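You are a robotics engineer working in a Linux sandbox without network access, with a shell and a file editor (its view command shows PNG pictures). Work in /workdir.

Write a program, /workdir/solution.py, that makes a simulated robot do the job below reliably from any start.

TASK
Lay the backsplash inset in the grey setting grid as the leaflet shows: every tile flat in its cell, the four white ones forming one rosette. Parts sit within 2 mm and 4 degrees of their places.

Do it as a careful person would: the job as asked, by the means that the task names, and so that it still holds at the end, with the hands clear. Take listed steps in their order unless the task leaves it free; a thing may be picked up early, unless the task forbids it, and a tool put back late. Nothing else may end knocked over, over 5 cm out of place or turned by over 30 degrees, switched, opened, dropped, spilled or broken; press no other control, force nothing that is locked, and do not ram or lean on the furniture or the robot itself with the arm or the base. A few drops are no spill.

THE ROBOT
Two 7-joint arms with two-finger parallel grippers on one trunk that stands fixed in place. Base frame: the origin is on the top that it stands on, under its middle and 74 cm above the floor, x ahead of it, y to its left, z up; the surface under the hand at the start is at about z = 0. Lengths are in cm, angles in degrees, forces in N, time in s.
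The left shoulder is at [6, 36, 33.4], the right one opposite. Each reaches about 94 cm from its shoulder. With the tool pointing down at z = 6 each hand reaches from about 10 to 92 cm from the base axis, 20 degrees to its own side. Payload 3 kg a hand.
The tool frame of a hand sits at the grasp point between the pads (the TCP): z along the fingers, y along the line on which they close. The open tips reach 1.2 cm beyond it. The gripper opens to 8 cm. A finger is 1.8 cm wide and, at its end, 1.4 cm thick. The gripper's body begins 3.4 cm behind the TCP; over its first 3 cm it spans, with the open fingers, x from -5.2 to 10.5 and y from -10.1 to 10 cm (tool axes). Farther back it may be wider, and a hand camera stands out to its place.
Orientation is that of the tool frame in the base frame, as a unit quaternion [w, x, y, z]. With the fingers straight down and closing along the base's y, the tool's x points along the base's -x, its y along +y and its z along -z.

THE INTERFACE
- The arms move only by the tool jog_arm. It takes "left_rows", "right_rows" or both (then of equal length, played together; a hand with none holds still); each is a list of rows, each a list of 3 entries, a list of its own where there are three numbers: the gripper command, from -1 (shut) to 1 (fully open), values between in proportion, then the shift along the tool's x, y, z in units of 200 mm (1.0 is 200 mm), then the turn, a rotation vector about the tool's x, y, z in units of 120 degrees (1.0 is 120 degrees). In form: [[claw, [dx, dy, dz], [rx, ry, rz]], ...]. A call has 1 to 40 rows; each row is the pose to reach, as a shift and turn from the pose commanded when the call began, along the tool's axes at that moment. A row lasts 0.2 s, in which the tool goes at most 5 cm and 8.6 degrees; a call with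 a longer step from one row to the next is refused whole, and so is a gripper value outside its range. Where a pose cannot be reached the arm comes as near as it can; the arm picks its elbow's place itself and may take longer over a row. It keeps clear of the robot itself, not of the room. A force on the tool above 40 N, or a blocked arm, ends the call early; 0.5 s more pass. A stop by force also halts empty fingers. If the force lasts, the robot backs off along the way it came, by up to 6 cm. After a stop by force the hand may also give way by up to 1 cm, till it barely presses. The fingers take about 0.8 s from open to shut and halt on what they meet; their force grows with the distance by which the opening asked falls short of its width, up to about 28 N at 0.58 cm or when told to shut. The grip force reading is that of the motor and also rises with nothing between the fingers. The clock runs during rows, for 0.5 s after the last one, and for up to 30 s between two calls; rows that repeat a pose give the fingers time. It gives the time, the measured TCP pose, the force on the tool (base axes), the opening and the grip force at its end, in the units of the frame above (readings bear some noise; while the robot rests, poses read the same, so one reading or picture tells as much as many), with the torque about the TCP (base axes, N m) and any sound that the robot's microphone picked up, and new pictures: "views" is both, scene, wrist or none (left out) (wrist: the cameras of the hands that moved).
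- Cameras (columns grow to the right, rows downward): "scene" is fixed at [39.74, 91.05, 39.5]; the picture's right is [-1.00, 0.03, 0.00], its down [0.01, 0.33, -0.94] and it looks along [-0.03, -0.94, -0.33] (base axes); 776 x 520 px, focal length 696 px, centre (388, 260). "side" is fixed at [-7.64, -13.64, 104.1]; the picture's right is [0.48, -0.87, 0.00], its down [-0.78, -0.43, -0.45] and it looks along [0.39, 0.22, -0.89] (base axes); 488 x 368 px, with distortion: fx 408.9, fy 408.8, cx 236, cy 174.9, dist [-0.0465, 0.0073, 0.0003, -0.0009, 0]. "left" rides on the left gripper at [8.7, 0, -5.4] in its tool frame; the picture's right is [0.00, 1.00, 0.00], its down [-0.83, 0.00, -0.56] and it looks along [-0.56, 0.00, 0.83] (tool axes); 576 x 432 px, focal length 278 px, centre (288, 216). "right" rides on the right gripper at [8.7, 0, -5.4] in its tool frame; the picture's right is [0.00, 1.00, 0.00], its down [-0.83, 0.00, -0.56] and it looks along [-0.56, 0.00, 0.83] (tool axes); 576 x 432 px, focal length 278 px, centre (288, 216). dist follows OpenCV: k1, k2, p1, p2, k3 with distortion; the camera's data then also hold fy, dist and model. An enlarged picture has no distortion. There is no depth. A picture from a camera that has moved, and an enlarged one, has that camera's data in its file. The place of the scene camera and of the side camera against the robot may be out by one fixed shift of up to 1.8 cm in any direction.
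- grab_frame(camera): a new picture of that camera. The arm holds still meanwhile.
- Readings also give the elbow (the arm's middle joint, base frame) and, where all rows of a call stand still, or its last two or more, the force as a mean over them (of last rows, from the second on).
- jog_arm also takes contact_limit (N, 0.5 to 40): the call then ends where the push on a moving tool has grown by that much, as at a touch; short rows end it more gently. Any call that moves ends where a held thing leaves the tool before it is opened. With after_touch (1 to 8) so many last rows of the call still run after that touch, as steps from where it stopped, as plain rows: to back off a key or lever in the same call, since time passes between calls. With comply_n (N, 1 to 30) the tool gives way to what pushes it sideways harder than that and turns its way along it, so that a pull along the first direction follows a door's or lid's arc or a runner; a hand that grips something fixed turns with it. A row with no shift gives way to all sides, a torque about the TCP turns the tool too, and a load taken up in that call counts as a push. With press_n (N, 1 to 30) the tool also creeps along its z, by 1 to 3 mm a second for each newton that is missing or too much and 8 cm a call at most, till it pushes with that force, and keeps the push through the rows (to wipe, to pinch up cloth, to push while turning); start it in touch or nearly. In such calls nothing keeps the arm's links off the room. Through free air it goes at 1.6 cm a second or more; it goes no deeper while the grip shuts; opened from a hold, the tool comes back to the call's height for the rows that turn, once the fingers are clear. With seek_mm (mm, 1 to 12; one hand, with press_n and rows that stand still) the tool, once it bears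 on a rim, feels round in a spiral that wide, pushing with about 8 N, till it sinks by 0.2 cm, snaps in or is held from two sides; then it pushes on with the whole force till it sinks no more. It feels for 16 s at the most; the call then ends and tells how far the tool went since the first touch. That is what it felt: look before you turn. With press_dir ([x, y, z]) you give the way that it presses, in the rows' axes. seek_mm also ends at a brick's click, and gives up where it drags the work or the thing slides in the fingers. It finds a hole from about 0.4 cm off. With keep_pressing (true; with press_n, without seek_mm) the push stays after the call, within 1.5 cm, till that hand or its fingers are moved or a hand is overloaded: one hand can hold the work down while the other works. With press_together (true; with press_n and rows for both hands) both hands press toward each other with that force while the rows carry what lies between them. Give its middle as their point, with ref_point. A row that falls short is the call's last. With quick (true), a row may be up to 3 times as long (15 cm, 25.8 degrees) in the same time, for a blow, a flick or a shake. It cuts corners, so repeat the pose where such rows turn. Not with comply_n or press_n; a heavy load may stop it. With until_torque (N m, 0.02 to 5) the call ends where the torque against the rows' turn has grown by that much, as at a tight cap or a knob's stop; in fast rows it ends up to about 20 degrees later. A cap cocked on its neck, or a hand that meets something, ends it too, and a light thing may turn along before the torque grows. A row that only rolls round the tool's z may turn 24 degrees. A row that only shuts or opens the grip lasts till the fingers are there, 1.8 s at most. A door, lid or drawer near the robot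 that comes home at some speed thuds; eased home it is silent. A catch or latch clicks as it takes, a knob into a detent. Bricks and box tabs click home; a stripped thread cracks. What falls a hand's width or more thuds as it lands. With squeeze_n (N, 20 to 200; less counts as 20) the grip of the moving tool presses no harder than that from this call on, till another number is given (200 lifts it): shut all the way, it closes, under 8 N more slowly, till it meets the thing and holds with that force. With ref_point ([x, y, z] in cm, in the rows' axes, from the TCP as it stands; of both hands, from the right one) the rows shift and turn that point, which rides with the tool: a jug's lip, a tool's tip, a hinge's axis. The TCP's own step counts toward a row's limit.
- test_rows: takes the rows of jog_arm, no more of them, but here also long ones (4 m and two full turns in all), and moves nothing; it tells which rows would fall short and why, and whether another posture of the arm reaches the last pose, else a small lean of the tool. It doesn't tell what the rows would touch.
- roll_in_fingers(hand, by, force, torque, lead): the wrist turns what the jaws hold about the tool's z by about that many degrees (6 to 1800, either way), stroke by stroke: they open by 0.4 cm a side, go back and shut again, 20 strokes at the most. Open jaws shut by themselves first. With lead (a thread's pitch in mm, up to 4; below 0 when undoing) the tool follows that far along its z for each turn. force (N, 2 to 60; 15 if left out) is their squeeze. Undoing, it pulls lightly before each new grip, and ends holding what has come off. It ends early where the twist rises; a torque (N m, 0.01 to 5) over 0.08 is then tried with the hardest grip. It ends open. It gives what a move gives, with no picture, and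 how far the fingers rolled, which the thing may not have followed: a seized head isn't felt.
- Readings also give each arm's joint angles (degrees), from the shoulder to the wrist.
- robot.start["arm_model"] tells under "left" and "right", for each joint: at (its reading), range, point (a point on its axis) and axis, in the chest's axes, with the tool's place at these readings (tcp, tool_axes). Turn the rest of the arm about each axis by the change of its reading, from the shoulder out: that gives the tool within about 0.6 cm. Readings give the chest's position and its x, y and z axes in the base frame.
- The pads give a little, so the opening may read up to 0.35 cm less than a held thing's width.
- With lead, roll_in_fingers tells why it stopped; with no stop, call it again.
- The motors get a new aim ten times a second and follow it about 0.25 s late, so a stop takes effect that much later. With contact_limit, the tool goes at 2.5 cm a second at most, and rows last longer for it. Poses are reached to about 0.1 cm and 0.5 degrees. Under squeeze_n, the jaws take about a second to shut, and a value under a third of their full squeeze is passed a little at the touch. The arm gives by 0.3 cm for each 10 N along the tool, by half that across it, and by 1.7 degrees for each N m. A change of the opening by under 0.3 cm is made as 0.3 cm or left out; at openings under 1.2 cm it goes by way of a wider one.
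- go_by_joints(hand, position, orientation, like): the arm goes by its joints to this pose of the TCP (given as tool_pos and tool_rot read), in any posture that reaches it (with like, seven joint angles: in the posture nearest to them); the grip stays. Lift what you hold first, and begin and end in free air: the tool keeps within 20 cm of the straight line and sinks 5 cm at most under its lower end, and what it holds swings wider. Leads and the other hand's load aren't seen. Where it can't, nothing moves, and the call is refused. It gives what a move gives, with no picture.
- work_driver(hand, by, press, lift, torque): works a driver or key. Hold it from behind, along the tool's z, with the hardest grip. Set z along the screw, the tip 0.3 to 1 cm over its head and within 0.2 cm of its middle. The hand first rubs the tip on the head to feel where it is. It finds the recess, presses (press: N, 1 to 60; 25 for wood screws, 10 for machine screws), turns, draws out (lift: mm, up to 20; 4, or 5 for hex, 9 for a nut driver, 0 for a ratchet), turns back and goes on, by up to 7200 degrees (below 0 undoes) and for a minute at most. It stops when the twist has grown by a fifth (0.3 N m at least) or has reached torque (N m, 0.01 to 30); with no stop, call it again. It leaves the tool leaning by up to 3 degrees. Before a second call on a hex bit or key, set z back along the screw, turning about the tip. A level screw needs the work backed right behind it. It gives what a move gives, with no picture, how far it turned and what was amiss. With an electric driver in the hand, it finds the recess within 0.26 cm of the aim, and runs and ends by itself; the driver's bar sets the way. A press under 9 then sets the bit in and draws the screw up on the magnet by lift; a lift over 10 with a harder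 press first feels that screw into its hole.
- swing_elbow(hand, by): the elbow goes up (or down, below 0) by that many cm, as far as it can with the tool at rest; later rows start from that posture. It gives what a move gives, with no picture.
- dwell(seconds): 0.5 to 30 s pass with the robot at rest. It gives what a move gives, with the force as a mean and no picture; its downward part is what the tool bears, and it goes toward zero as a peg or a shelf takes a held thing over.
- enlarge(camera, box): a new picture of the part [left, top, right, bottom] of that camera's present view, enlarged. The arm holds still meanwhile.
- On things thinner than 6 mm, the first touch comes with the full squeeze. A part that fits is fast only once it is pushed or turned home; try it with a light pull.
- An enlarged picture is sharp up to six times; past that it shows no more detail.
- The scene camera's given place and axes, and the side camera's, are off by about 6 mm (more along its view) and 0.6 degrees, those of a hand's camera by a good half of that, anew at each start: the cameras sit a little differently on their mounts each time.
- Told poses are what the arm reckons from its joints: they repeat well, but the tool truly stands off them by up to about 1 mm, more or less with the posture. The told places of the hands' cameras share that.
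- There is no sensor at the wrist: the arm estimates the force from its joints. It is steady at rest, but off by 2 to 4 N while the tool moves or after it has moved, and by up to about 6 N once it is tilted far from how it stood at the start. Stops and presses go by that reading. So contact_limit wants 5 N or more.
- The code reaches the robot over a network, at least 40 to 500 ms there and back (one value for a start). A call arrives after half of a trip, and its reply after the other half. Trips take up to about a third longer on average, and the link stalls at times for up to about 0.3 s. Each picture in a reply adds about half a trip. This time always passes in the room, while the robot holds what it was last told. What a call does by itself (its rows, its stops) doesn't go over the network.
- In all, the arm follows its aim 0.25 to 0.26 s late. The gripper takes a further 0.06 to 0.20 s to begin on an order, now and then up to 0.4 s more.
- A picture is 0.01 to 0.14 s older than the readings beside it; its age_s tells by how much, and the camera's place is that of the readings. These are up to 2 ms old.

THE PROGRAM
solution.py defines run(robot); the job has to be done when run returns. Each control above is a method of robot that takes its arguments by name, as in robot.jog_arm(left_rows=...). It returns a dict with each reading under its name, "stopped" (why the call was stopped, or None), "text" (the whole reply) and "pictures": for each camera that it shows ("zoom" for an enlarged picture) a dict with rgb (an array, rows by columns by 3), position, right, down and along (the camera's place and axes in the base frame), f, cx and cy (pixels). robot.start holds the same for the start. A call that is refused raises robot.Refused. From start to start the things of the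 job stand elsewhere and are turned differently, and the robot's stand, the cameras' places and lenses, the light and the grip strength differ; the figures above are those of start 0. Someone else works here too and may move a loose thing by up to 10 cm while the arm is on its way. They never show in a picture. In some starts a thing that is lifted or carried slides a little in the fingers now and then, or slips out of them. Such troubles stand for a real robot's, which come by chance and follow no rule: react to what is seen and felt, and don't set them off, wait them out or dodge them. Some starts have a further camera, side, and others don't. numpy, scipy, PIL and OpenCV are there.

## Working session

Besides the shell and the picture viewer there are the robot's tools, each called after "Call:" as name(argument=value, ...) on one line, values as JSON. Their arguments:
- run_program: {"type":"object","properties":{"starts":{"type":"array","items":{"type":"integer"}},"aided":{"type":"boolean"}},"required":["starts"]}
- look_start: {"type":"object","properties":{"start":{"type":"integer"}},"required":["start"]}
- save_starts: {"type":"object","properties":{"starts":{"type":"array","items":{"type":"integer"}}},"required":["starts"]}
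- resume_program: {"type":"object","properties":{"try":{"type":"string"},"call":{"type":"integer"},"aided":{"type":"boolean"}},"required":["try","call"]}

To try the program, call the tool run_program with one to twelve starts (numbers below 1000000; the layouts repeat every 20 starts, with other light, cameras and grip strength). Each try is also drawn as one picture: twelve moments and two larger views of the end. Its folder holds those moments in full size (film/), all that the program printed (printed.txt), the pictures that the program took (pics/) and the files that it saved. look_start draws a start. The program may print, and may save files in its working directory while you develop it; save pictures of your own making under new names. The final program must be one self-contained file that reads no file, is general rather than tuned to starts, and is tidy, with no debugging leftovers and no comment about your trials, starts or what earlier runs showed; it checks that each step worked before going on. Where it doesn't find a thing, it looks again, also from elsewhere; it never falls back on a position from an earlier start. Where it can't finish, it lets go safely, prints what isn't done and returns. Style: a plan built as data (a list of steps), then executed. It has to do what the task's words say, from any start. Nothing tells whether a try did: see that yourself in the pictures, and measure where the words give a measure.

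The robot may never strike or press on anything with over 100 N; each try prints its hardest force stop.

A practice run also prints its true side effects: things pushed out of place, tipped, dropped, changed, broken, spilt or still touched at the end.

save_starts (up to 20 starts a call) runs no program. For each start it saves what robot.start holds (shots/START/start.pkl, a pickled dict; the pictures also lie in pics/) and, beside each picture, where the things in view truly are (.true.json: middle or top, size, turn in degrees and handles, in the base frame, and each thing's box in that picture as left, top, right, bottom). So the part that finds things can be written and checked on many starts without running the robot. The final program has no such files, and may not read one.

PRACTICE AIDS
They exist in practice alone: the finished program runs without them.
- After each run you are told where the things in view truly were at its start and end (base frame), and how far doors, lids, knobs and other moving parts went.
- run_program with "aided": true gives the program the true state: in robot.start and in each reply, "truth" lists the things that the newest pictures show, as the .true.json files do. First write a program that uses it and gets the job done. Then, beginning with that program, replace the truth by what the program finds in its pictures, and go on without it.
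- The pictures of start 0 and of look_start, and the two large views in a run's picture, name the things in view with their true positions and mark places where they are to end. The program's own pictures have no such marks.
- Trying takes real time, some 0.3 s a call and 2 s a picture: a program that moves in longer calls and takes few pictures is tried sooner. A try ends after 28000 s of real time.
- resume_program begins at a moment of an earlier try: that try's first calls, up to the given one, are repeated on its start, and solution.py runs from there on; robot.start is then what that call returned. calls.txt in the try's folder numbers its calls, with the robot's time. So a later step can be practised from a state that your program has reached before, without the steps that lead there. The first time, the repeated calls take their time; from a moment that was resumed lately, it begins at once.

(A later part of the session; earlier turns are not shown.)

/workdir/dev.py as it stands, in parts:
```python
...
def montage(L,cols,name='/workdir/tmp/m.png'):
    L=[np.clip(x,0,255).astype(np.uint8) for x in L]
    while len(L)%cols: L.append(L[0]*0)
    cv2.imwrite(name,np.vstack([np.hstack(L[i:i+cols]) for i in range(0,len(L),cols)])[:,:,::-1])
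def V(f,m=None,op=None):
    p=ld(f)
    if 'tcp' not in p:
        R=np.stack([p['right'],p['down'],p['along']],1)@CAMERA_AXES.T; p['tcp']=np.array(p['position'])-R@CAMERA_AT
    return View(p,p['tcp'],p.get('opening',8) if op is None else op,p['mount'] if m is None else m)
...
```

```bash
cd /workdir && cat src/f_table.py src/g_plan.py
```

```text
# ---------------------------------------------------------------- what stands on the table

@lru_cache(maxsize=None)
def finger_points(opening):
    return np.concatenate([box_points(low, high, 0.5) for low, high in finger_boxes(opening)])


BODY_POINTS = np.concatenate([box_points(low, high, 1.7) for low, high in (
    ((-2.2, -10.1, -6), (2.2, 10.1, -3.4)), ((-3.1, -10, -10.4), (3.1, 10, -6)),
    ((-5.3, -1.7, -8.5), (-2.7, 1.7, -5)), ((7.5, -2.2, -7), (9.4, 2.2, -3.4)),
    ((9.4, -2.2, -8), (10.6, 2.2, -4.9)), ((-4.5, -4.5, -22), (4.5, 4.5, -18)))])


def box_gap(points, frame, low, high):
    local = (points - frame[:3, 3]) @ frame[:3, :3]
    return np.linalg.norm(np.maximum(np.maximum(low - local, local - high), 0), axis=1).min(initial=99)


def part_gap(points, part):
    length, width, height = SIZE[part.kind]
    return box_gap(points, part.frame, np.array([-length / 2, -width / 2, 0]), np.array([length / 2, width / 2, height]))


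def arm_span(hand, tool):
    """The distance from the shoulder to the wrist."""
    flange = tool[:3, 3] - 21 * tool[:3, 2] - np.r_[BASE[hand], SHOULDER_Z]
    outward = flange - tool[:3, 2] * (flange @ tool[:3, 2])
    return np.linalg.norm(flange - 8.8 * outward / np.linalg.norm(outward))


def within_reach(hand, tool, slack=0.0):
    return 23.5 - slack < arm_span(hand, tool) < 70 + slack and abs(wrist_twist(hand, tool)) < 152 + 3 * slack


def strain(hand, tool):
    """A cost for poses near the end of the arm's reach or of the wrist's range."""
    return 0.4 * max(abs(arm_span(hand, tool) - 48) - 18, 0) + (abs(wrist_twist(hand, tool)) / 125) ** 4


class Table:
    """The grid, the leaflet and the parts as last seen, and how much room they leave."""

    def __init__(self):
        self.grid = self.leaflet = None
        self.parts = []

    def loose(self, kind=None):
        return [part for part in self.parts if not part.laid and kind in (None, part.kind)]

    def missing(self, kind):
        return 4 - sum(part.kind == kind for part in self.parts)

    def update(self, views, centre, half):
        """Find the loose parts in this patch of the table anew."""
        def in_sight(part):
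            points = apply(part.frame, part_points(part.kind, 1.5))
            return np.all(np.abs(points[:, :2] - centre) < half) and np.any(
                [view.shows(view.project(points)) for view in views], 0).all()

        self.parts = [part for part in self.parts if part.laid or not in_sight(part)]
        for kind in SIZE:
            for rough in spot_parts(kind, views, centre, half) if self.missing(kind) else ():
                frame, share = fit_part(kind, rough, views, FLAT)
                core = apply(frame, part_points(kind, 0.6) * (0.8, 0.4, 0) + (0, 0, 0.5))
                if self.missing(kind) and share > 0.3 and self.gap(core) > 0 and self.borders(core) > -4:
                    self.parts.append(Part(kind, frame))

    def borders(self, points):
        """How far these points lie inside the part of the table that belongs to this job."""
        return min(TABLE_EDGE - 1 - points[:, 1].max(), points[:, 1].min() - NEXT_JOB[0][1], points[:, 0].min() - 4)

    def scenery_gap(self, points):
        """Room to the leaflet and to the next job's things, less a margin."""
        x, y, z = points.T
        ahead, aside, _ = apply(inverse(self.leaflet), points).T
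        slope = np.radians(LEAFLET_SLOPE)
        leaflet = np.max([z * np.cos(slope) - ahead * np.sin(slope), np.abs(aside) - LEAFLET_WIDTH / 2, z - 28], 0)
        next_job = [np.max([y - right, near - x, z - top], 0).min() for near, right, top in NEXT_JOB]
        return min(leaflet.min() - 0.4, *next_job)

    def low_gap(self, points, ignore=()):
        """Room to the grid and to the parts."""
        points = points[points[:, 2] < 6]
        if not len(points):
            return 3.0
        gaps = [box_gap(points, self.grid, np.array([-half, -half, 0]), np.array([half, half, top]))
                for half, top in ((FRAME_HALF, FRAME_Z), (RIBS[2] + 0.2, RIB_Z))]
        middle = points[:, :2].mean(0)
        spread = np.linalg.norm(points[:, :2] - middle, axis=1).max() + 3
        gaps += [part_gap(points, part) for part in self.parts if part not in ignore
                 and np.linalg.norm(part.frame[:2, 3] - middle) < spread + SIZE[part.kind][0]]
        return min(*gaps, 3.0)

    def gap(self, points, ignore=()):
        """Room round a part at these points."""
        feet = [(np.linalg.norm((points[:, :2] - base) / BASE_FOOT, axis=1).min() - 1) * BASE_FOOT[0]
                for base in BASE.values()]
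        post = np.linalg.norm(points[:, :2], axis=1).min() - POST_RADIUS
        return min(*feet, post, self.scenery_gap(points), self.low_gap(points, ignore))

    def hand_gap(self, tool, opening, ignore=()):
        """Room round the hand, which has to keep further off the robot's own feet."""
        body, fingers = apply(tool, BODY_POINTS), apply(tool, finger_points(round(opening, 1)))
        points = np.concatenate([body, fingers])
        feet = [np.linalg.norm(points[:, :2] - base, axis=1).min() - BASE_KEEP_OFF for base in BASE.values()]
        room = min(*feet, np.linalg.norm(points[:, :2], axis=1).min() - POST_KEEP_OFF, self.scenery_gap(points))
        if room < 0 or points[:, 2].min() < 0.1:
            return min(room, points[:, 2].min() - 0.1)
        return min(room + 0.2, self.low_gap(fingers, ignore), self.low_gap(body, ignore) - 0.3)

# ---------------------------------------------------------------- ways to move a part

@dataclass(eq=False)
class Grasp:
    """A hand on a part; hold is the tool's pose in the part's frame."""
    hand: str
    part: Part
    hold: np.ndarray
    width: float
    opening: float
    cost: float

    @property
    def tool(self):
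        return self.part.frame @ self.hold

    @property
    def load(self):
        """Points of the held part in the tool frame."""
        return apply(inverse(self.hold), part_points(self.part.kind, 1.2))


@dataclass
class Push:
    hand: str
    rake: Grasp
    start: np.ndarray
    finish: np.ndarray
    result: np.ndarray


def holds(part, purpose):
    """Ways to hold a part to lay it, to shift it or to rake with it: hold, width and cost."""
    length, width, _ = SIZE[part.kind]
    for yaw in range(0, 360, 180 if part.kind == "trim" else 90):
        along, across = (length, width) if yaw % 180 == 0 else (width, length)
        if purpose == "lay":
            ways = [(0, 0, 0.6 if part.kind == "trim" else 0.5)]
        elif purpose == "rake":
            ways = [(-4.8, 0, 0.3), (-4.8, -15, 0.2), (4.8, 0, 0.3), (4.8, 15, 0.2), (4.8, 30, 0.2)]
        else:
            offsets = np.linspace(-1, 1, 2 * int(np.ceil(along / 3)) + 1) * (along / 2 - 0.5)
            ways = [(offset, *rest) for offset in offsets for rest in ((0, 0.4), (-18, 0.22), (18, 0.22))]
            ways += [(0, 0, height) for height in (0.62, 0.72) if part.frame[2, 3] > 0.3]
        for offset, tilt, height in ways:
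            tips = direction(yaw) * offset + (0, 0, height + 0.92 * abs(np.sin(np.radians(tilt))))
            hold = pose(tips, tool_axes(yaw, tilt)) @ pose((0, 0, -TIP))
            yield hold, across, 5 * abs(offset) / along + abs(tilt) / 10 + 10 * max(height - 0.5, 0)


def grasps(table, part, purpose, ignore=()):
    """The grasps that there is room for."""
    for hold, width, cost in holds(part, purpose):
        tool = part.frame @ hold
        hands = [hand for hand in SIDE if within_reach(hand, tool)]
        for spare in (1.3, 0.6) if hands else ():
            gap = table.hand_gap(tool, width + spare, (part, *ignore))
            if gap > 0.14:
                tight = 3 * max(0.7 - gap, 0) + 3 * (spare < 1)
                yield from (Grasp(hand, part, hold, width, width + spare, cost + tight + strain(hand, tool))
                            for hand in hands)
                break


def releases(table, grasp, cell):
    """Where the held part can be let go over its cell, as low as the fingers allow: cost and pose."""
    def fits(drop):
        return table.hand_gap(shifted(frame @ grasp.hold, (0, 0, drop)), grasp.width + LET_GO, [grasp.part]) > 0.1

    kind, found = grasp.part.kind, []
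    for spin, lean in itertools.product(range(0, 360, PERIOD[kind]), range(-12, 13, 3) if kind == "trim" else [0]):
        frame = cell @ pose(rotation=turn("z", spin) @ turn("x", lean))
        low, high = 0.05, 1.3
        if within_reach(grasp.hand, frame @ grasp.hold) and fits(high):
            while high - low > 0.03:
                low, high = (low, (low + high) / 2) if fits((low + high) / 2) else ((low + high) / 2, high)
            cost = 8 * high + 0.7 * abs(lean) + strain(grasp.hand, frame @ grasp.hold)
            found.append((cost, shifted(frame, (0, 0, high))))
    return sorted(found, key=lambda release: release[0])


def can_lay(table, part, cell, ignore=()):
    return any(releases(table, grasp, cell) for grasp in grasps(table, part, "lay", ignore))


def free_spots(table, grasp, near):
    """Places on the bare table where the held part can be set down, the nearest first."""
    part = grasp.part
    spots = [flat_pose(x, y, 0, yaw) for x in range(15, 47, 2) for y in range(-30, 35, 3) for yaw in range(0, 360, 45)]
    spots.sort(key=lambda spot: apart(spot, near) + 0.03 * abs(wrap(yaw_of(spot) - yaw_of(near))))
    for spot in [raised(near, 0)] + spots:
        points = apply(spot, part_points(part.kind, 1.2))
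        if table.borders(points) > 0.5 and table.gap(points, [part]) > 1.2 and within_reach(grasp.hand, spot @ grasp.hold) \
                and table.hand_gap(spot @ grasp.hold, grasp.width + LET_GO, [part]) > 0.3:
            yield spot


def blades(rake):
    """Tool poses with which the shut fingers, or a held trim, push along x from the origin; with a cost."""
    if rake is None:
        for yaw, tilt in itertools.product(range(0, 360, 90), (0, -15, 15)):
            tool = pose(rotation=tool_axes(yaw, tilt))
            points = apply(tool, finger_points(0))
            low = points[points[:, 2] < points[:, 2].min() + 0.9]
            shift = (-low[:, 0].max(), -low[:, 1].mean(), 0.3 - low[:, 2].min())
            yield shifted(tool, shift), 2 * (yaw % 180 > 0) + abs(tilt) / 15
        return
    length, width, _ = SIZE["trim"]
    end_on = pose(rotation=turn("z", 180 * (rake.hold[0, 3] > 0))) @ rake.hold
    for side, pitch, roll, overlap in itertools.product((1, -1), (4, 8), (0, -12, 12), (3.2, 2.2, 1.3)):
        frame = pose(rotation=turn("z", 90 * side) @ turn("y", pitch) @ turn("x", roll))
        tip = apply(frame, (length / 2, 0, 0))
        shift = (-width / 2, side * overlap, 0.25 + width / 2 * abs(np.sin(np.radians(roll)))) - tip
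        yield shifted(frame, shift) @ end_on, 0.1 * pitch + 0.15 * abs(roll) - 1.5 * overlap + rake.cost


def slides(table, part):
    """Straight slides that bring a part to where it can be taken: cost, the blade's facing, and the end."""
    points = apply(part.frame, part_points(part.kind, 1.2))
    others = [other for other in table.loose() if other is not part]
    room = min(table.gap(points, [part] + others), table.borders(points), 0.6) - 0.1
    for angle, skew in itertools.product(range(0, 360, 10), (0, -20, 20)):
        twist = wrap(angle + skew - yaw_of(part.frame), 90)
        crowding, good = 0, 0
        for length in np.arange(1.0, 18.0) if part.kind != "trim" or abs(twist) < 6 else ():
            moved = points + length * direction(angle)
            if min(table.gap(moved, [part] + others), table.borders(moved)) < room:
                break
            crowding += any(part_gap(moved, other) < 0.2 for other in others if apart(other.frame, part.frame) < 27)
            end = flat_pose(*(part.frame[:3, 3] + length * direction(angle)), yaw_of(part.frame) + twist)
            good = good + 1 if any(grasps(table, Part(part.kind, end), "lay", [part])) else 0
            if good == 3:
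                yield 0.3 * length + 3 * crowding + abs(twist) / 25 + abs(skew) / 8, angle + skew, end
                break


def pushes(table, part, rakes):
    """Strokes that slide a part to where it can be taken, the best first; a rake of None is the shut fingers."""
    def room(tool):
        if not rake:
            return table.hand_gap(tool, 0, [part])
        ignore = [part, rake.part]
        return min(table.hand_gap(tool, rake.width, ignore), table.gap(apply(tool, rake.load), ignore))

    ways = list(slides(table, part))
    options = [(cost + extra, rake, blade, facing, end)
               for rake in rakes for blade, extra in blades(rake) for cost, facing, end in ways]
    options.sort(key=lambda option: option[0])
    corners = apply(part.frame, part_points(part.kind)) - part.frame[:3, 3]
    for margin, (_, rake, blade, facing, end) in itertools.product((0.55, 0.15), options):
        start = flat_pose(*part.frame[:3, 3], facing) @ pose(((corners @ direction(facing)).min() - 0.6, 0, 0)) @ blade
        behind = (part_points(part.kind) @ end[:3, :3].T @ direction(facing)).min()
        finish = flat_pose(*end[:3, 3], facing) @ pose((behind, 0, 0)) @ blade
        for hand in [rake.hand] if rake else SIDE:
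            if within_reach(hand, start) and within_reach(hand, finish) and all(
                    room(tool) > margin for tool in [start] + between(hand, start, finish, 1.5)):
                yield Push(hand, rake, start, finish, end)


def routes(table, hand, start, goal, opening, grasp):
    """Ways through free air from start to goal, each a list of poses, the lowest and shortest first."""
    def hover(tool, height):
        lowest = apply(tool, np.concatenate([BODY_POINTS, finger_points(0), load]))[:, 2].min()
        return shifted(tool, (0, 0, max(height - lowest, 0)))

    def clear(tool):
        return within_reach(hand, tool, 2.5) and table.hand_gap(tool, opening, ignore) > 0 and (
            not grasp or table.gap(apply(tool, load), ignore) > 0.1)

    load, ignore = (grasp.load, [grasp.part]) if grasp else (np.zeros((0, 3)), [])
    for height in (CARRY_Z, 10, 20):
        first, last = hover(start, height), hover(goal, height)
        hubs = [hover(pose((*HUB, min(first[2, 3], last[2, 3])), tool[:3, :3]), height) for tool in (first, last)]
        easy = hover(pose(hubs[0][:3, 3], tool_axes()), height)
        for via in ([], hubs[:1], hubs[1:], hubs, [easy]):
            way = [first, *via, last]
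            if all(clear(tool) for a, b in zip(way, way[1:]) for tool in between(hand, a, b, 2.5)):
                yield way + [goal]


def eye_pose(eye, yaw, tilt):
    """The tool's pose that puts the camera at this point."""
    return pose(eye, tool_axes(yaw, tilt)) @ pose(-CAMERA_AT)


def viewpoints(hand, now, point, distance, slant):
    """Poses that show a point from this distance, at about this slant from above; the handiest first."""
    options = []
    for actual, yaw in itertools.product((0, 18, 35, 50), range(0, 360, 30)):
        eye = point + distance * (turn("z", yaw) @ turn("y", -actual))[:, 2]
        tool = eye_pose(eye, yaw, max(19 - actual, 0))
        if within_reach(hand, tool):
            twist = abs(wrist_twist(hand, tool) - wrist_twist(hand, now))
            options.append((abs(actual - slant) / 5 + twist / 60 + strain(hand, tool), tool))
    return [tool for _, tool in sorted(options, key=lambda option: option[0])]
```

```bash
cd /workdir && cat src/h_job.py; cat hooks.py lg.sh mkstate.py dev.py
```

```text
# ---------------------------------------------------------------- the job

# Camera places (for the right hand; the left one's are mirrored), with the hand's yaw and tilt.
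OVERVIEWS = (((32, 3, 34), 0, 28), ((24, 3, 36), 0, 0))
SIDE_VIEWS = (((36, 26, 36), 0, 12), ((30, 22, 32), 0, 34), ((24, 12, 28), -50, 34))
# The hand's yaw, and how far behind and above the grid's middle the camera is.
GRID_VIEWS = ((0, 10, 13), (90, 10, 13), (180, 7, 19))
WHOLE_TABLE = (np.array((30, 1)), np.array((29, 43)))


class Job:
    def __init__(self, robot):
        self.arms = {hand: Arm(robot, hand) for hand in SIDE}
        self.arm = None
        self.table = Table()
        self.held = None
        self.held_picture = None
        self.seen = []
        self.failed = []
        self.placed = {}

    # Getting about.

    def parking(self, hand):
        return pose((40, 52 * SIDE[hand], 48), tool_axes())

    def raise_hands(self):
        for arm in self.arms.values():
            up = shifted(arm.aim, (-2, 0, 6))
            arm.move(up, raised(up, max(up[2, 3], 38)), self.parking(arm.hand))

    def park(self):
        if self.arm:
            self.travel(pose((32, 12 * SIDE[self.arm.hand], 34), tool_axes()), 8.0)
            self.arm.move(self.parking(self.arm.hand))
            self.arm = None

    def use(self, hand):
        """Make this hand the working one, with the other out of its way."""
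        if self.arm is not self.arms[hand]:
            self.park()
            self.arm = self.arms[hand]
            self.arm.move(pose((32, 12 * SIDE[hand], 34), tool_axes()))

    def way_to(self, goal, opening, then=()):
        """A way to the goal that is clear, and that the arm can follow on through the further poses."""
        ways = routes(self.table, self.arm.hand, self.arm.aim, goal, opening, self.held)
        return next((way for way in itertools.islice(ways, 3) if self.arm.reaches(way + list(then))), None)

    def travel(self, goal, opening=None):
        way = self.way_to(goal, self.held.width if self.held else opening)
        if not way:
            raise Trouble(f"the {self.arm.hand} arm has no free way to {goal[:3, 3].round()}")
        if not self.held:
            self.arm.grip = opening
        self.arm.move(*way)

    # Looking.

    def look_from(self, places):
        side = -SIDE[self.arm.hand]
        views = []
        for (x, y, z), yaw, tilt in places:
            self.arm.grip = 8.0
            self.arm.move(eye_pose((x, y * side, z), yaw * side, tilt))
            views.append(self.arm.look())
        return views

    def look_at(self, point, distance, slant=0):
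        for tool in viewpoints(self.arm.hand, self.arm.aim, point, distance, slant)[:12]:
            way = self.way_to(tool, 8.0)
            if way:
                self.arm.grip = 8.0
                self.arm.move(*way)
                return self.arm.look()
        raise Trouble(f"the {self.arm.hand} arm cannot look at {point.round()}")

    def get_bearings(self, hand):
        """Find the grid and the leaflet, and set this hand's camera right by the grid's ribs."""
        self.use(hand)
        arm, table = self.arm, self.table
        views = self.look_from(OVERVIEWS + SIDE_VIEWS)
        for view in views:
            grid = spot_grid(view)
            if grid is not None:
                grid, arm.mount, share = calibrate([view], grid, np.zeros(6))
                if share > 0.5:
                    break
        else:
            raise Trouble("the setting grid is not to be seen")
        for view in views:
            view.remount(arm.mount)
        leaflet = spot_leaflet(views[:3])
        if leaflet is None and table.leaflet is None:
            raise Trouble("the leaflet is not to be seen")
        table.grid, table.leaflet = grid, table.leaflet if leaflet is None else leaflet
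        close = []
        for yaw, behind, above in GRID_VIEWS:
            yaw *= -SIDE[hand]
            self.travel(eye_pose(grid[:3, 3] - behind * direction(yaw) + (0, 0, above), yaw, 0), 8.0)
            close.append(arm.look())
        arm.grid, arm.mount, share = calibrate(views + close, grid, arm.mount)
        if share < 0.6:
            raise Trouble("the grid's ribs cannot be made out")
        table.grid = arm.grid
        self.seen += views[:1] + views[2:]

    def take_stock(self):
        """Find all loose parts, in the pictures at hand or else in new ones."""
        if not self.seen:
            for hand in sorted(SIDE, key=lambda hand: self.arms[hand] is not self.arm):
                self.use(hand)
                self.travel(pose((32, 0, 30), tool_axes()), 8.0)
                self.seen += self.look_from(OVERVIEWS[:1] + SIDE_VIEWS)
        views, self.seen = self.seen, []
        self.table.parts = [part for part in self.table.parts if part.laid]
        self.table.update(views, *WHOLE_TABLE)

    def look_round(self, point):
        """Find the parts near this point anew, and look further if any are missing."""
        views = []
        for distance, slant in ((30, 0), (28, 35)):
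            views.append(self.look_at(np.r_[point[:2], 1], distance, slant))
            self.table.update(views, point[:2], 21)
            if not any(map(self.table.missing, SIZE)):
                return
        self.take_stock()

    # Handling.

    def pick(self, grasp):
        """Check that the part still lies there, take it, and measure how it sits in the fingers."""
        arm, part = self.arm, grasp.part
        self.travel(shifted(grasp.tool, (0, 0, 5)), grasp.opening)
        frame, share = fit_part(part.kind, part.frame, [arm.look()], FLAT)
        if share < 0.35 or apart(frame, part.frame) > 0.7 or angle_between(frame, part.frame) > 8:
            raise Trouble(f"the {part.kind} part is not where it was seen")
        part.frame = flat_pose(*frame[:2, 3], part.frame[2, 3], yaw_of(frame))
        if self.table.hand_gap(grasp.tool, grasp.opening, [part]) < 0.02:
            raise Trouble(f"there is no room to take the {part.kind} part")
        arm.move(shifted(grasp.tool, (0, 0, 2.2)), step=2)
        if arm.feel(grasp.tool):
            raise Trouble(f"the fingers met something on the way to the {part.kind} part")
        arm.set_grip(0)
        if abs(arm.read("opening") + 0.12 - grasp.width) > 0.15:
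            raise Trouble(f"the fingers closed to {arm.read('opening')} cm on the {part.kind} part")
        self.held, self.held_picture = grasp, arm.look()
        grasp.hold = measure_hold(grasp, self.held_picture)
        arm.move(shifted(arm.aim, (0, 0, 2)), step=1)

    def put(self, frame):
        """Carry the held part to this pose and let go."""
        arm, grasp = self.arm, self.held
        self.travel(raised(frame, max(CARRY_Z, frame[2, 3] + 1.5)) @ grasp.hold)
        self.check_hold()
        goal = frame @ grasp.hold
        arm.move(shifted(goal, (0, 0, 1.1)), step=1)
        if not arm.settle(shifted(goal, (0, 0, 0.55))):
            arm.settle(goal)
        self.let_go()

    def check_hold(self):
        if abs(self.arm.read("opening") + 0.12 - self.held.width) > 0.15:
            raise Trouble(f"the {self.held.part.kind} part is no longer held properly")
        self.arm.look()

    def let_go(self):
        arm, grasp = self.arm, self.held
        frame = arm.tool @ inverse(grasp.hold)
        grasp.part.frame, self.held = flat_pose(*frame[:2, 3], 0, yaw_of(frame)), None
        arm.set_grip(grasp.width + LET_GO)
        arm.move(shifted(arm.aim, (0, 0, 4)), step=2)

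    def can_move(self, grasp, frame):
        """Whether the arm can go and take this grasp, and carry the part on to the frame."""
        goal = frame @ grasp.hold
        carry = next(routes(self.table, grasp.hand, grasp.tool, goal, grasp.width, grasp), None)
        if not carry:
            return False
        self.use(grasp.hand)
        return bool(self.way_to(shifted(grasp.tool, (0, 0, 5)), grasp.opening, [grasp.tool] + carry))

    def reluctance(self, hand, tool):
        """A cost for changing hands, and for poses that have failed before."""
        tried = sum(apart(tool, failed) < 1 and angle_between(tool, failed) < 10 for failed in self.failed)
        return 3 * (self.arms[hand] is not self.arm) + 6 * tried

    # Laying.

    def cell(self, hand, kind, quarter):
        x, y, yaw = CELL[kind]
        return self.arms[hand].grid @ flat_pose(0, 0, 0, 90 * quarter) @ flat_pose(x, y, FLOOR_Z, yaw)

    def carry_in(self, kind, quarter):
        """Bring the handiest part of this kind into the cell.  Returns it, or None if none can be taken."""
        options, known = [], {}
        for part in self.table.loose(kind):
            for grasp in grasps(self.table, part, "lay") if part.frame[2, 3] < 0.3 else ():
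                key = (grasp.hand, grasp.hold.tobytes())
                if key not in known:
                    known[key] = releases(self.table, grasp, self.cell(grasp.hand, kind, quarter))[:3]
                options += [(grasp.cost + cost + self.reluctance(grasp.hand, grasp.tool), grasp, frame)
                            for cost, frame in known[key]]
        for _, grasp, frame in sorted(options, key=lambda option: option[0])[:16]:
            if self.can_move(grasp, frame):
                self.failed.append(grasp.tool)
                self.pick(grasp)
                self.put(frame)
                return grasp.part
        return None

    def shift(self, part, cell):
        """Move a part that cannot be laid from where it is to a place where it can."""
        options = sorted(grasps(self.table, part, "shift"),
                         key=lambda grasp: grasp.cost + self.reluctance(grasp.hand, grasp.tool))
        for grasp in options[:10]:
            spots = (spot for spot in free_spots(self.table, grasp, part.frame)
                     if apart(spot, part.frame) > 1 and can_lay(self.table, Part(part.kind, spot), cell, [part]))
            for spot in itertools.islice(spots, 2):
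                if self.can_move(grasp, spot):
                    self.failed.append(grasp.tool)
                    self.pick(grasp)
                    self.put(shifted(spot, (0, 0, 0.1)))
                    return True
        return False

    def slide(self, part):
        """Push a part that the fingers cannot get round into the open, with them or with a trim."""
        rakes = {}
        for trim in self.table.loose("trim") if part.kind != "trim" else ():
            for rake in grasps(self.table, trim, "rake"):
                rake.cost += self.reluctance(rake.hand, rake.tool)
                key = (rake.hand, round(rake.hold[2, 0], 2), rake.hold[0, 3] * rake.hold[1, 1] > 0)
                rakes[key] = min(rake, rakes.get(key, rake), key=lambda grasp: grasp.cost)
        for push in itertools.islice(pushes(self.table, part, [None, *rakes.values()]), 25):
            above = shifted(push.start, (0, 0, 3))
            if any(np.allclose(push.start, failed, atol=0.5) for failed in self.failed):
                continue
            self.use(push.hand)
            if push.rake:
                carry = next(routes(self.table, push.hand, push.rake.tool, above, push.rake.width, push.rake), None)
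                if not carry or not self.way_to(shifted(push.rake.tool, (0, 0, 5)), push.rake.opening,
                                                [push.rake.tool, *carry, push.start, push.finish]):
                    continue
                self.pick(push.rake)
            elif not self.way_to(above, 0, [push.start, push.finish]):
                continue
            self.failed.append(push.start)
            self.stroke(push)
            part.frame = push.result
            self.set_aside()
            self.look_round(part.frame[:3, 3])
            return True
        return False

    def stroke(self, push):
        arm = self.arm
        self.travel(shifted(push.start, (0, 0, 3)), 0)
        if not arm.feel(push.start):
            arm.feel(push.finish, limit=12, step=0.5)
        back = push.start[:3, 3] - push.finish[:3, 3]
        arm.move(shifted(arm.aim, 0.4 * back / np.linalg.norm(back) + (0, 0, 0.4)), shifted(arm.aim, (0, 0, 4)), step=1)

    def set_aside(self):
        """Set down whatever is held, on a free place near where it came from."""
        if self.held:
            for spot in itertools.islice(free_spots(self.table, self.held, self.held.part.frame), 20):
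                if self.way_to(spot @ self.held.hold, self.held.width):
                    return self.put(shifted(spot, (0, 0, 0.1)))
            raise Trouble("there is no free place to set the part down")

    def lay(self, kind, quarter):
        for _ in range(8):
            try:
                cell = self.cell("right", kind, quarter)
                part = self.carry_in(kind, quarter)
                if part:
                    part.frame, part.laid = cell, True
                    self.placed[kind, quarter] = part
                    self.check_seat(kind, quarter)
                    return
                parts = self.table.loose(kind)
                if not any(self.shift(part, cell) for part in parts) and not any(map(self.slide, parts)):
                    self.take_stock()
            except Trouble as trouble:
                print(f"{kind} {quarter + 1}: {trouble}")
                self.recover()
        raise Trouble("too many tries")

    def check_seat(self, kind, quarter):
        cell = self.cell(self.arm.hand, kind, quarter)
        self.arm.grip = 8.0
        self.arm.move(shifted(self.arm.aim, (0, 0, 3)))
        self.arm.look()
        self.look_at(cell[:3, 3] + (0, 0, 1), 17 if kind != "trim" else 20)

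    def recover(self):
        arm = self.arm
        point = arm.tool[:3, 3]
        arm.play([arm.aim] * 3)
        if self.held and arm.read("opening") < 0.8:
            self.table.parts.remove(self.held.part)
            self.held = None
        if self.held:
            self.set_aside()
        else:
            if arm.grip == 0 and arm.read("opening") > 0.5:
                arm.set_grip(min(arm.read("opening") + 1, 8))
            arm.move(shifted(arm.aim, (0, 0, 4)), step=2)
        self.look_round(point)


def measure_hold(grasp, view):
    """The tool's pose in the frame of a part that the fingers have just squared and centred."""
    square = view.tool @ inverse(grasp.hold)
    along = direction(tool_yaw(view.tool))
    square = flat_pose(*square[:2, 3], grasp.part.frame[2, 3], yaw_of(square))
    square = shifted(square, along * ((grasp.part.frame - square)[:3, 3] @ along))
    spread = np.r_[np.maximum(0.3 * np.abs(along @ square[:3, :3]), 0.01), 0.01, 0.01, 0.01]
    frame, share = fit_part(grasp.part.kind, square, [view], spread, (0.25, 0.12, 0.08))
    return inverse(frame if share > 0.3 else square) @ view.tool


@dataclass
class Step:
    name: str
    action: object
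    arguments: tuple = ()


def build_plan():
    plan = [Step("raise the hands", Job.raise_hands)]
    plan += [Step(f"find the grid with the {hand} hand", Job.get_bearings, (hand,)) for hand in ("left", "right")]
    plan += [Step("find the parts", Job.take_stock)]
    plan += [Step(f"lay {kind} {quarter + 1}", Job.lay, (kind, quarter)) for kind in SIZE for quarter in range(4)]
    return plan + [Step("clear the hands", Job.park)]


def run(robot):
    job, plan = Job(robot), build_plan()
    for done, step in enumerate(plan):
        try:
            step.action(job, *step.arguments)
        except (Trouble, robot.Refused) as trouble:
            print(f"Cannot {step.name}: {trouble}.")
            print("Not done:", ", ".join(step.name for step in plan[done:]))
            return
    print("The inset is laid.")


# ---- development hooks
import pickle, inspect, time
np.set_printoptions(precision=3, suppress=True, linewidth=200)
_N = [0]; _JOB = [None]; _LOG = open('log.txt', 'w')
def log(*a): print(*a, file=_LOG, flush=True)
_init = Job.__init__
def _jinit(self, robot): _init(self, robot); _JOB[0] = self
Job.__init__ = _jinit
def _save(arm, v, label):
    j = _JOB[0]; _N[0] += 1
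    pic = dict(rgb=v.rgb.astype(np.uint8), f=v.f, cx=v.centre[0], cy=v.centre[1], position=v.told[:3, 3], right=v.told[:3, 0], down=v.told[:3, 1],
               along=v.told[:3, 2], opening=v.opening, tcp=v.tool[:3, 3], mount=arm.mount, grid=arm.grid, hand=arm.hand, step=_STEP[0], t=arm.reading['t'], arms={h: (a.mount, a.grid) for h, a in j.arms.items()},
               truth=arm.reading.get('truth'), held=j.held and (j.held.part.kind, j.held.hold, j.held.part.frame),
               parts=[(p.kind, p.frame, p.laid) for p in j.table.parts], leaflet=j.table.leaflet)
    pickle.dump(pic, open(f'v{_N[0]:03d}_{label}.pkl', 'wb')); log(f'  pic {_N[0]} {label}')
_look = Arm.look
def _alook(self):
    v = _look(self); st = inspect.stack()
    _save(self, v, next(s.function for s in st[1:] if s.function not in ('look_at', 'w', '<listcomp>', '<genexpr>'))); return v
Arm.look = _alook
_play = Arm.play
def _aplay(self, poses, **o):
    r = _play(self, poses, **o)
    if r or o.get('contact_limit') or o.get('press_n') or 'sound' in self.reading['text'] or 'thud' in self.reading['text']:
        log(f"  play t={self.reading['t']} {inspect.stack()[2].function} goal {poses[-1][:3,3]} at {self.tool[:3,3]} F {self.read('ft_force')} op {self.read('opening')} q {np.round(self.read('joint angles')).astype(int).tolist()} stop: {r}")
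    for l in self.reading['text'].split('\n'):
        if l and not l.startswith(('t:','left_','right_','chest','pic','stopped')) and 'camera' not in l and 'joints allow' not in l: log('    text', l[:200])
    return r
Arm.play = _aplay
_reaches = Arm.reaches
def _areaches(self, goals):
    r = _reaches(self, goals)
    if not r:
        poses = self.path(goals); keep = np.unique(np.round(np.linspace(len(poses) - 1, 0, 40)).astype(int))
        try: t = self.robot.test_rows(**self.rows([poses[i] for i in keep]))['text']
        except self.robot.Refused as e: t = str(e)
        log('  unreachable', self.hand, [(g[:3, 3].round().tolist(), round(wrist_twist(self.hand, g)), round(arm_span(self.hand, g))) for g in goals], len(keep), t[:300].replace('\n', ' | '))
    return r
Arm.reaches = _areaches
_fit = fit_part
def fit_part(kind, frame, views, *a, **k):
    f, s = _fit(kind, frame, views, *a, **k); d = inverse(frame) @ f
    who = inspect.stack()[1].function
    if who != 'update': log(f'  fit {who} {kind} at {f[:3,3]} d {d[:3,3]} rot {Rotation.from_matrix(d[:3,:3]).as_rotvec(degrees=True)} share {s:.2f}')
    return f, s
_STEP = [None]
def _trace(name):
    f = getattr(Job, name)
    def w(self, *a, **k):
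        if name == 'lay': _STEP[0] = a
        t = max(arm.reading['t'] for arm in self.arms.values())
        def show(x):
            if isinstance(x, Grasp): return f'{x.hand} {x.part.kind} {x.part.frame[:3,3]} yaw {tool_yaw(x.tool):.0f} hold {x.hold[:3,3]} tilt {180-tilt_of(x.hold):.0f} w {x.width} op {x.opening:.1f}'
            if isinstance(x, Part): return f'{x.kind} {x.frame[:3,3]}'
            if isinstance(x, Push): return f'{x.hand} rake {bool(x.rake)} {x.start[:3,3]} -> {x.finish[:3,3]} result {x.result[:2,3]}'
            if isinstance(x, np.ndarray) and x.shape == (4, 4): return f'{x[:3,3]} yaw {yaw_of(x):.1f} tilt {tilt_of(x):.1f}'
            return str(x)
        log(f'{t:.0f}s {name}', *map(show, a))
        try: return f(self, *a, **k)
        except Trouble as e: log(f'  TROUBLE in {name}: {e}'); raise
        finally:
            if name in ('take_stock', 'look_round'): log('  parts', [(p.kind[:3], p.frame[:3, 3].round(1).tolist()) for p in self.table.loose()], 'missing', {k: self.table.missing(k) for k in SIZE if self.table.missing(k)})
    setattr(Job, name, w)
for _n in ('lay', 'pick', 'put', 'shift', 'slide', 'stroke', 'recover', 'take_stock', 'look_round', 'get_bearings', 'nudge_in', 'inspect', 'set_aside'):
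    if hasattr(Job, _n): _trace(_n)
#!/bin/bash
# compact log
grep -v -e '^  pic' -e 'joints allow' -e unreachable -e '  parts' -e 'play.*stop: None' runs/$1/log.txt | sed -E 's/ +/ /g; s/\[ /[/g; s/([0-9]\.[0-9][0-9])[0-9]/\1/g; s/ rot \[-?0\. -?0\./ rot [/; s/; the commanded.*//' | cut -c1-${2:-170}
# mkstate.py run picno -> tmp/state.py ; prints the call number
import sys,glob,pickle,numpy as np
run,n=sys.argv[1],int(sys.argv[2])
fs=sorted(glob.glob(f'runs/{run}/v*.pkl')); P=[pickle.load(open(f,'rb')) for f in fs]
p=P[n-1]; arms=p.get('arms') or {q['hand']:(q['mount'],q['grid']) for q in P[:n] if q['grid'] is not None}
if len(arms)<2: arms={q['hand']:(q['mount'],q['grid']) for q in P if q['grid'] is not None}
A=lambda x:f'np.array({np.round(x,6).tolist()})'
s='''
def _restore(robot):
    robot.start = robot.dwell(seconds=0.5); job = Job(robot)
'''
for h,(m,g) in arms.items(): s+=f"    job.arms['{h}'].mount, job.arms['{h}'].grid = {A(m)}, {A(g)}\n"
s+=f"    job.arm = job.arms['{p['hand']}']; job.table.grid = job.arm.grid; job.table.leaflet = {A(p['leaflet'])}\n"
for k,f,l in p['parts']: s+=f"    job.table.parts.append(Part('{k}', {A(f)}, {l}))\n"
s+="    return job\n"
open('tmp/state.py','w').write(s)
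print(fs[n-1],p['step'],p.get('t'))
if 't' in p: print([l for l in open(f'runs/{run}/calls.txt') if abs(float(l.split()[1])-p['t'])<0.35])
import glob,pickle,json,time,sys,os
exec(''.join(open(f).read() for f in sorted(glob.glob('/workdir/src/*.py'))))
np.set_printoptions(precision=3,suppress=True,linewidth=170)
def ld(f): return pickle.load(open(f,'rb'))
def truth(i): return json.load(open(f'/workdir/shots/{i}/pics/000_scene.true.json'))['things']
KIND={'ros':'rosette','blu':'blue','yel':'yellow','red':'red','gre':'trim'}
def montage(L,cols,name='/workdir/tmp/m.png'):
    L=[np.clip(x,0,255).astype(np.uint8) for x in L]
    while len(L)%cols: L.append(L[0]*0)
    cv2.imwrite(name,np.vstack([np.hstack(L[i:i+cols]) for i in range(0,len(L),cols)])[:,:,::-1])
def V(f,m=None,op=None):
    p=ld(f)
    if 'tcp' not in p:
        R=np.stack([p['right'],p['down'],p['along']],1)@CAMERA_AXES.T; p['tcp']=np.array(p['position'])-R@CAMERA_AT
    return View(p,p['tcp'],p.get('opening',8) if op is None else op,p['mount'] if m is None else m)
def draw(v,kind,frame,k=2,marks=True,crop=None):
    img=cv2.resize(v.rgb,None,fx=k,fy=k,interpolation=cv2.INTER_CUBIC).clip(0,255).astype(np.uint8)
    for a,b in outline(kind,apply(inverse(frame),v.eye)):
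        p=(v.project(apply(frame,[a,b]))*k-0.5)*16
        cv2.line(img,tuple(p[0].astype(int)),tuple(p[1].astype(int)),(0,255,0),1,cv2.LINE_AA,4)
    if marks:
        mk=edge_marks(v,kind,frame,0.12)
        for p in mk.pixels[mk.found]: cv2.circle(img,tuple(((p*k-0.5)*16).astype(int)),20,(255,0,255),-1,cv2.LINE_AA,4)
    if crop:
        c=(v.project(apply(frame,(0,0,0.7)))*k).astype(int); img=cv2.copyMakeBorder(img,*[crop]*4,cv2.BORDER_CONSTANT)
        c=np.clip(c,0,np.array(v.rgb.shape[1::-1])*k).astype(int); img=img[c[1]:c[1]+2*crop,c[0]:c[0]+2*crop]
    return img
```

```bash
cd /workdir; cat exp3.py; ls runs; ls runs/019_start1 | head -30
```

```text
def run(robot):
    job = _restore(robot); T = job.table
    def truth(kind, cell):
        return [(np.round(apply(inverse(cell), t['centre'])[:2], 2).tolist(), round(wrap(t['yaw']-yaw_of(cell), 90)), t['foot_top_z']) for t in job.arm.reading.get('truth', [])
                if t['name'][:3] == kind[:3].replace('tri', 'gre') and np.linalg.norm(np.array(t['centre'][:2])-cell[:2, 3]) < 2.5]
    put = Job.put
    for kind, q, off in (('yellow', 0, (0, 0.17, 0)), ('yellow', 1, (0.3, -0.25, 0)), ('yellow', 2, (0, 0, 7)), ('yellow', 3, (0.1, 0.55, 0)),
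                         ('red', 0, (0.2, 0, 0)), ('red', 1, (-0.3, 0.3, 8)), ('red', 2, (0, 0, 0)), ('trim', 1, (0.3, 0, 0)), ('trim', 2, (0, 0.25, 0)), ('trim', 3, (0, -0.3, 1))):
        _STEP[0] = (kind, q)
        Job.put = lambda self, frame: put(self, frame @ flat_pose(off[0], off[1], 0.1, off[2]))
        for _ in range(3):
            try:
                part = job.carry_in(kind, q); break
            except Trouble as e:
                print(e); Job.put, keep = put, Job.put; job.recover(); Job.put = keep
        if not part: print('none', kind); continue
        arm = job.arm; cell = job.cell(arm.hand, kind, q); part.frame, part.laid = cell, True
        print(kind, q, off)
        for again in range(2):
            v = job.look_at(cell[:3, 3] + (0, 0, 1), 17 if kind != 'trim' else 20)
            f, s = fit_part(kind, cell, [v], FLAT, (0.7, 0.4, 0.2, 0.12), 0.6); d = inverse(cell) @ f
            print('  seen', d[:2, 3], round(yaw_of(d), 1), round(s, 2), 'truth', truth(kind, cell))
            if again: break
            yaw = min((yaw_of(cell) + k for k in range(0, 360, 90 if kind != 'trim' else 180)), key=lambda y: abs(wrist_twist(arm.hand, pose(cell[:3, 3], tool_axes(y)))))
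            top = FLOOR_Z + SIZE[kind][2] + TIP
            hold = inverse(cell) @ pose((*cell[:2, 3], top), tool_axes(yaw))
            job.travel(shifted(f @ hold, (0, 0, 1.3)), 0)
            t0 = arm.reading['t']
            r = arm.feel(shifted(f @ hold, (0, 0, -0.5)), 6, 0.15)
            print('  feel', r, round(arm.tool[2, 3] - top, 2), arm.read('ft_force'), arm.reading['stopped'], round(arm.reading['t'] - t0, 1))
            t0 = arm.reading['t']; a0 = arm.tool
            arm.play([arm.aim] * 5, press_n=6)
            print('  press', round(arm.tool[2, 3] - top, 2), arm.read('ft_force'), round(arm.reading['t'] - t0, 1), [l for l in arm.reading['text'].split('\n') if not l.startswith(('t:', 'left', 'right', 'chest'))])
            arm.aim = raised(arm.aim, arm.tool[2, 3]); t0 = arm.reading['t']
            goal = raised(cell @ hold, arm.aim[2, 3])
            ring = [shifted(goal, 0.25 * direction(a)) for a in range(0, 405, 45)]
            arm.play(arm.path([goal], 0.15) + ring + [goal] * 3, press_n=6)
            print('  drag', arm.tool[:3, 3] - (*cell[:2, 3], top), arm.read('ft_force'), round(arm.reading['t'] - t0, 1), [l for l in arm.reading['text'].split('\n') if not l.startswith(('t:', 'left', 'right', 'chest'))])
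            arm.aim = raised(arm.aim, arm.tool[2, 3]); z = arm.aim[2, 3]
            arm.play([shifted(arm.aim, (0, 0, 2))]); print('  up', round(arm.tool[2, 3] - z, 2)); arm.aim = arm.tool
002_start1
003_start4
004_start4
005_start4
006_start4
007_start0
007_start1
007_start2
007_start3
008_start10
008_start11
008_start4
008_start5
008_start6
008_start7
008_start8
008_start9
009_start12
009_start13
009_start14
009_start15
009_start16
009_start17
009_start18
009_start19
010_start0
011_start0
012_start0
013_start0
014_start0
015_start0
016_start0
017_start1
018_start1
018_start3
019_start1
calls.txt
film
film.png
log.txt
pics
printed.txt
solution.py
v001_pick.pkl
v002_pick.pkl
v003_check_hold.pkl
v004_run.pkl
v005_run.pkl
v006_pick.pkl
v007_pick.pkl
v008_check_hold.pkl
v009_run.pkl
v010_run.pkl
v011_pick.pkl
v012_pick.pkl
v013_check_hold.pkl
v014_run.pkl
v015_run.pkl
v016_pick.pkl
v017_pick.pkl
v018_check_hold.pkl
v019_run.pkl
v020_run.pkl
v021_pick.pkl
v022_pick.pkl
v023_check_hold.pkl
```

View /workdir/start0/pics/000_scene.png

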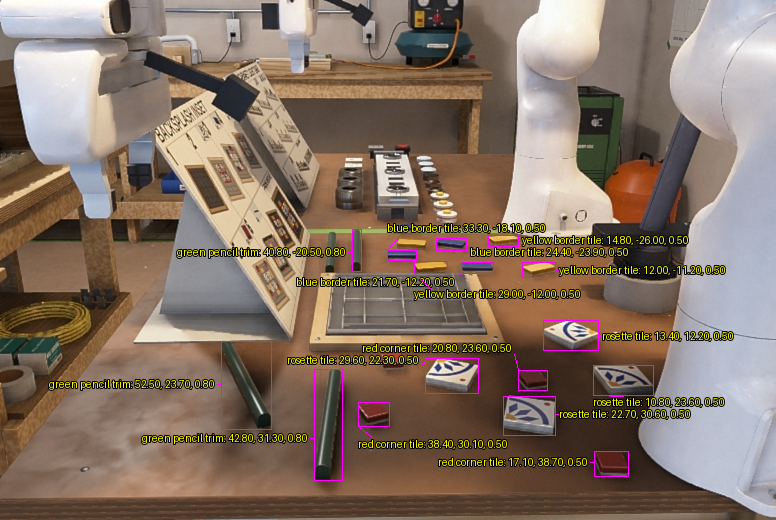

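```bash
cd /workdir && ls runs/019_start1/*look_round* runs/018_start3/*look_round* && cat > t_v.py <<'E'
from dev import *
fs=sorted(glob.glob('runs/019_start1/*look_round*'))
fs=[fs[i] for i in (0,1,-2,-1)]+sorted(glob.glob('runs/018_start3/*look_round*'))[:2]
print(fs)
montage([V(f).rgb for f in fs],2)
E
python3 t_v.py
```

```text
runs/018_start3/v029_look_round.pkl
runs/018_start3/v030_look_round.pkl
runs/018_start3/v040_look_round.pkl
runs/018_start3/v041_look_round.pkl
runs/019_start1/v038_look_round.pkl
runs/019_start1/v039_look_round.pkl
runs/019_start1/v057_look_round.pkl
runs/019_start1/v058_look_round.pkl
runs/019_start1/v071_look_round.pkl
runs/019_start1/v072_look_round.pkl
runs/019_start1/v083_look_round.pkl
runs/019_start1/v084_look_round.pkl
['runs/019_start1/v038_look_round.pkl', 'runs/019_start1/v039_look_round.pkl', 'runs/019_start1/v083_look_round.pkl', 'runs/019_start1/v084_look_round.pkl', 'runs/018_start3/v029_look_round.pkl', 'runs/018_start3/v030_look_round.pkl']
```

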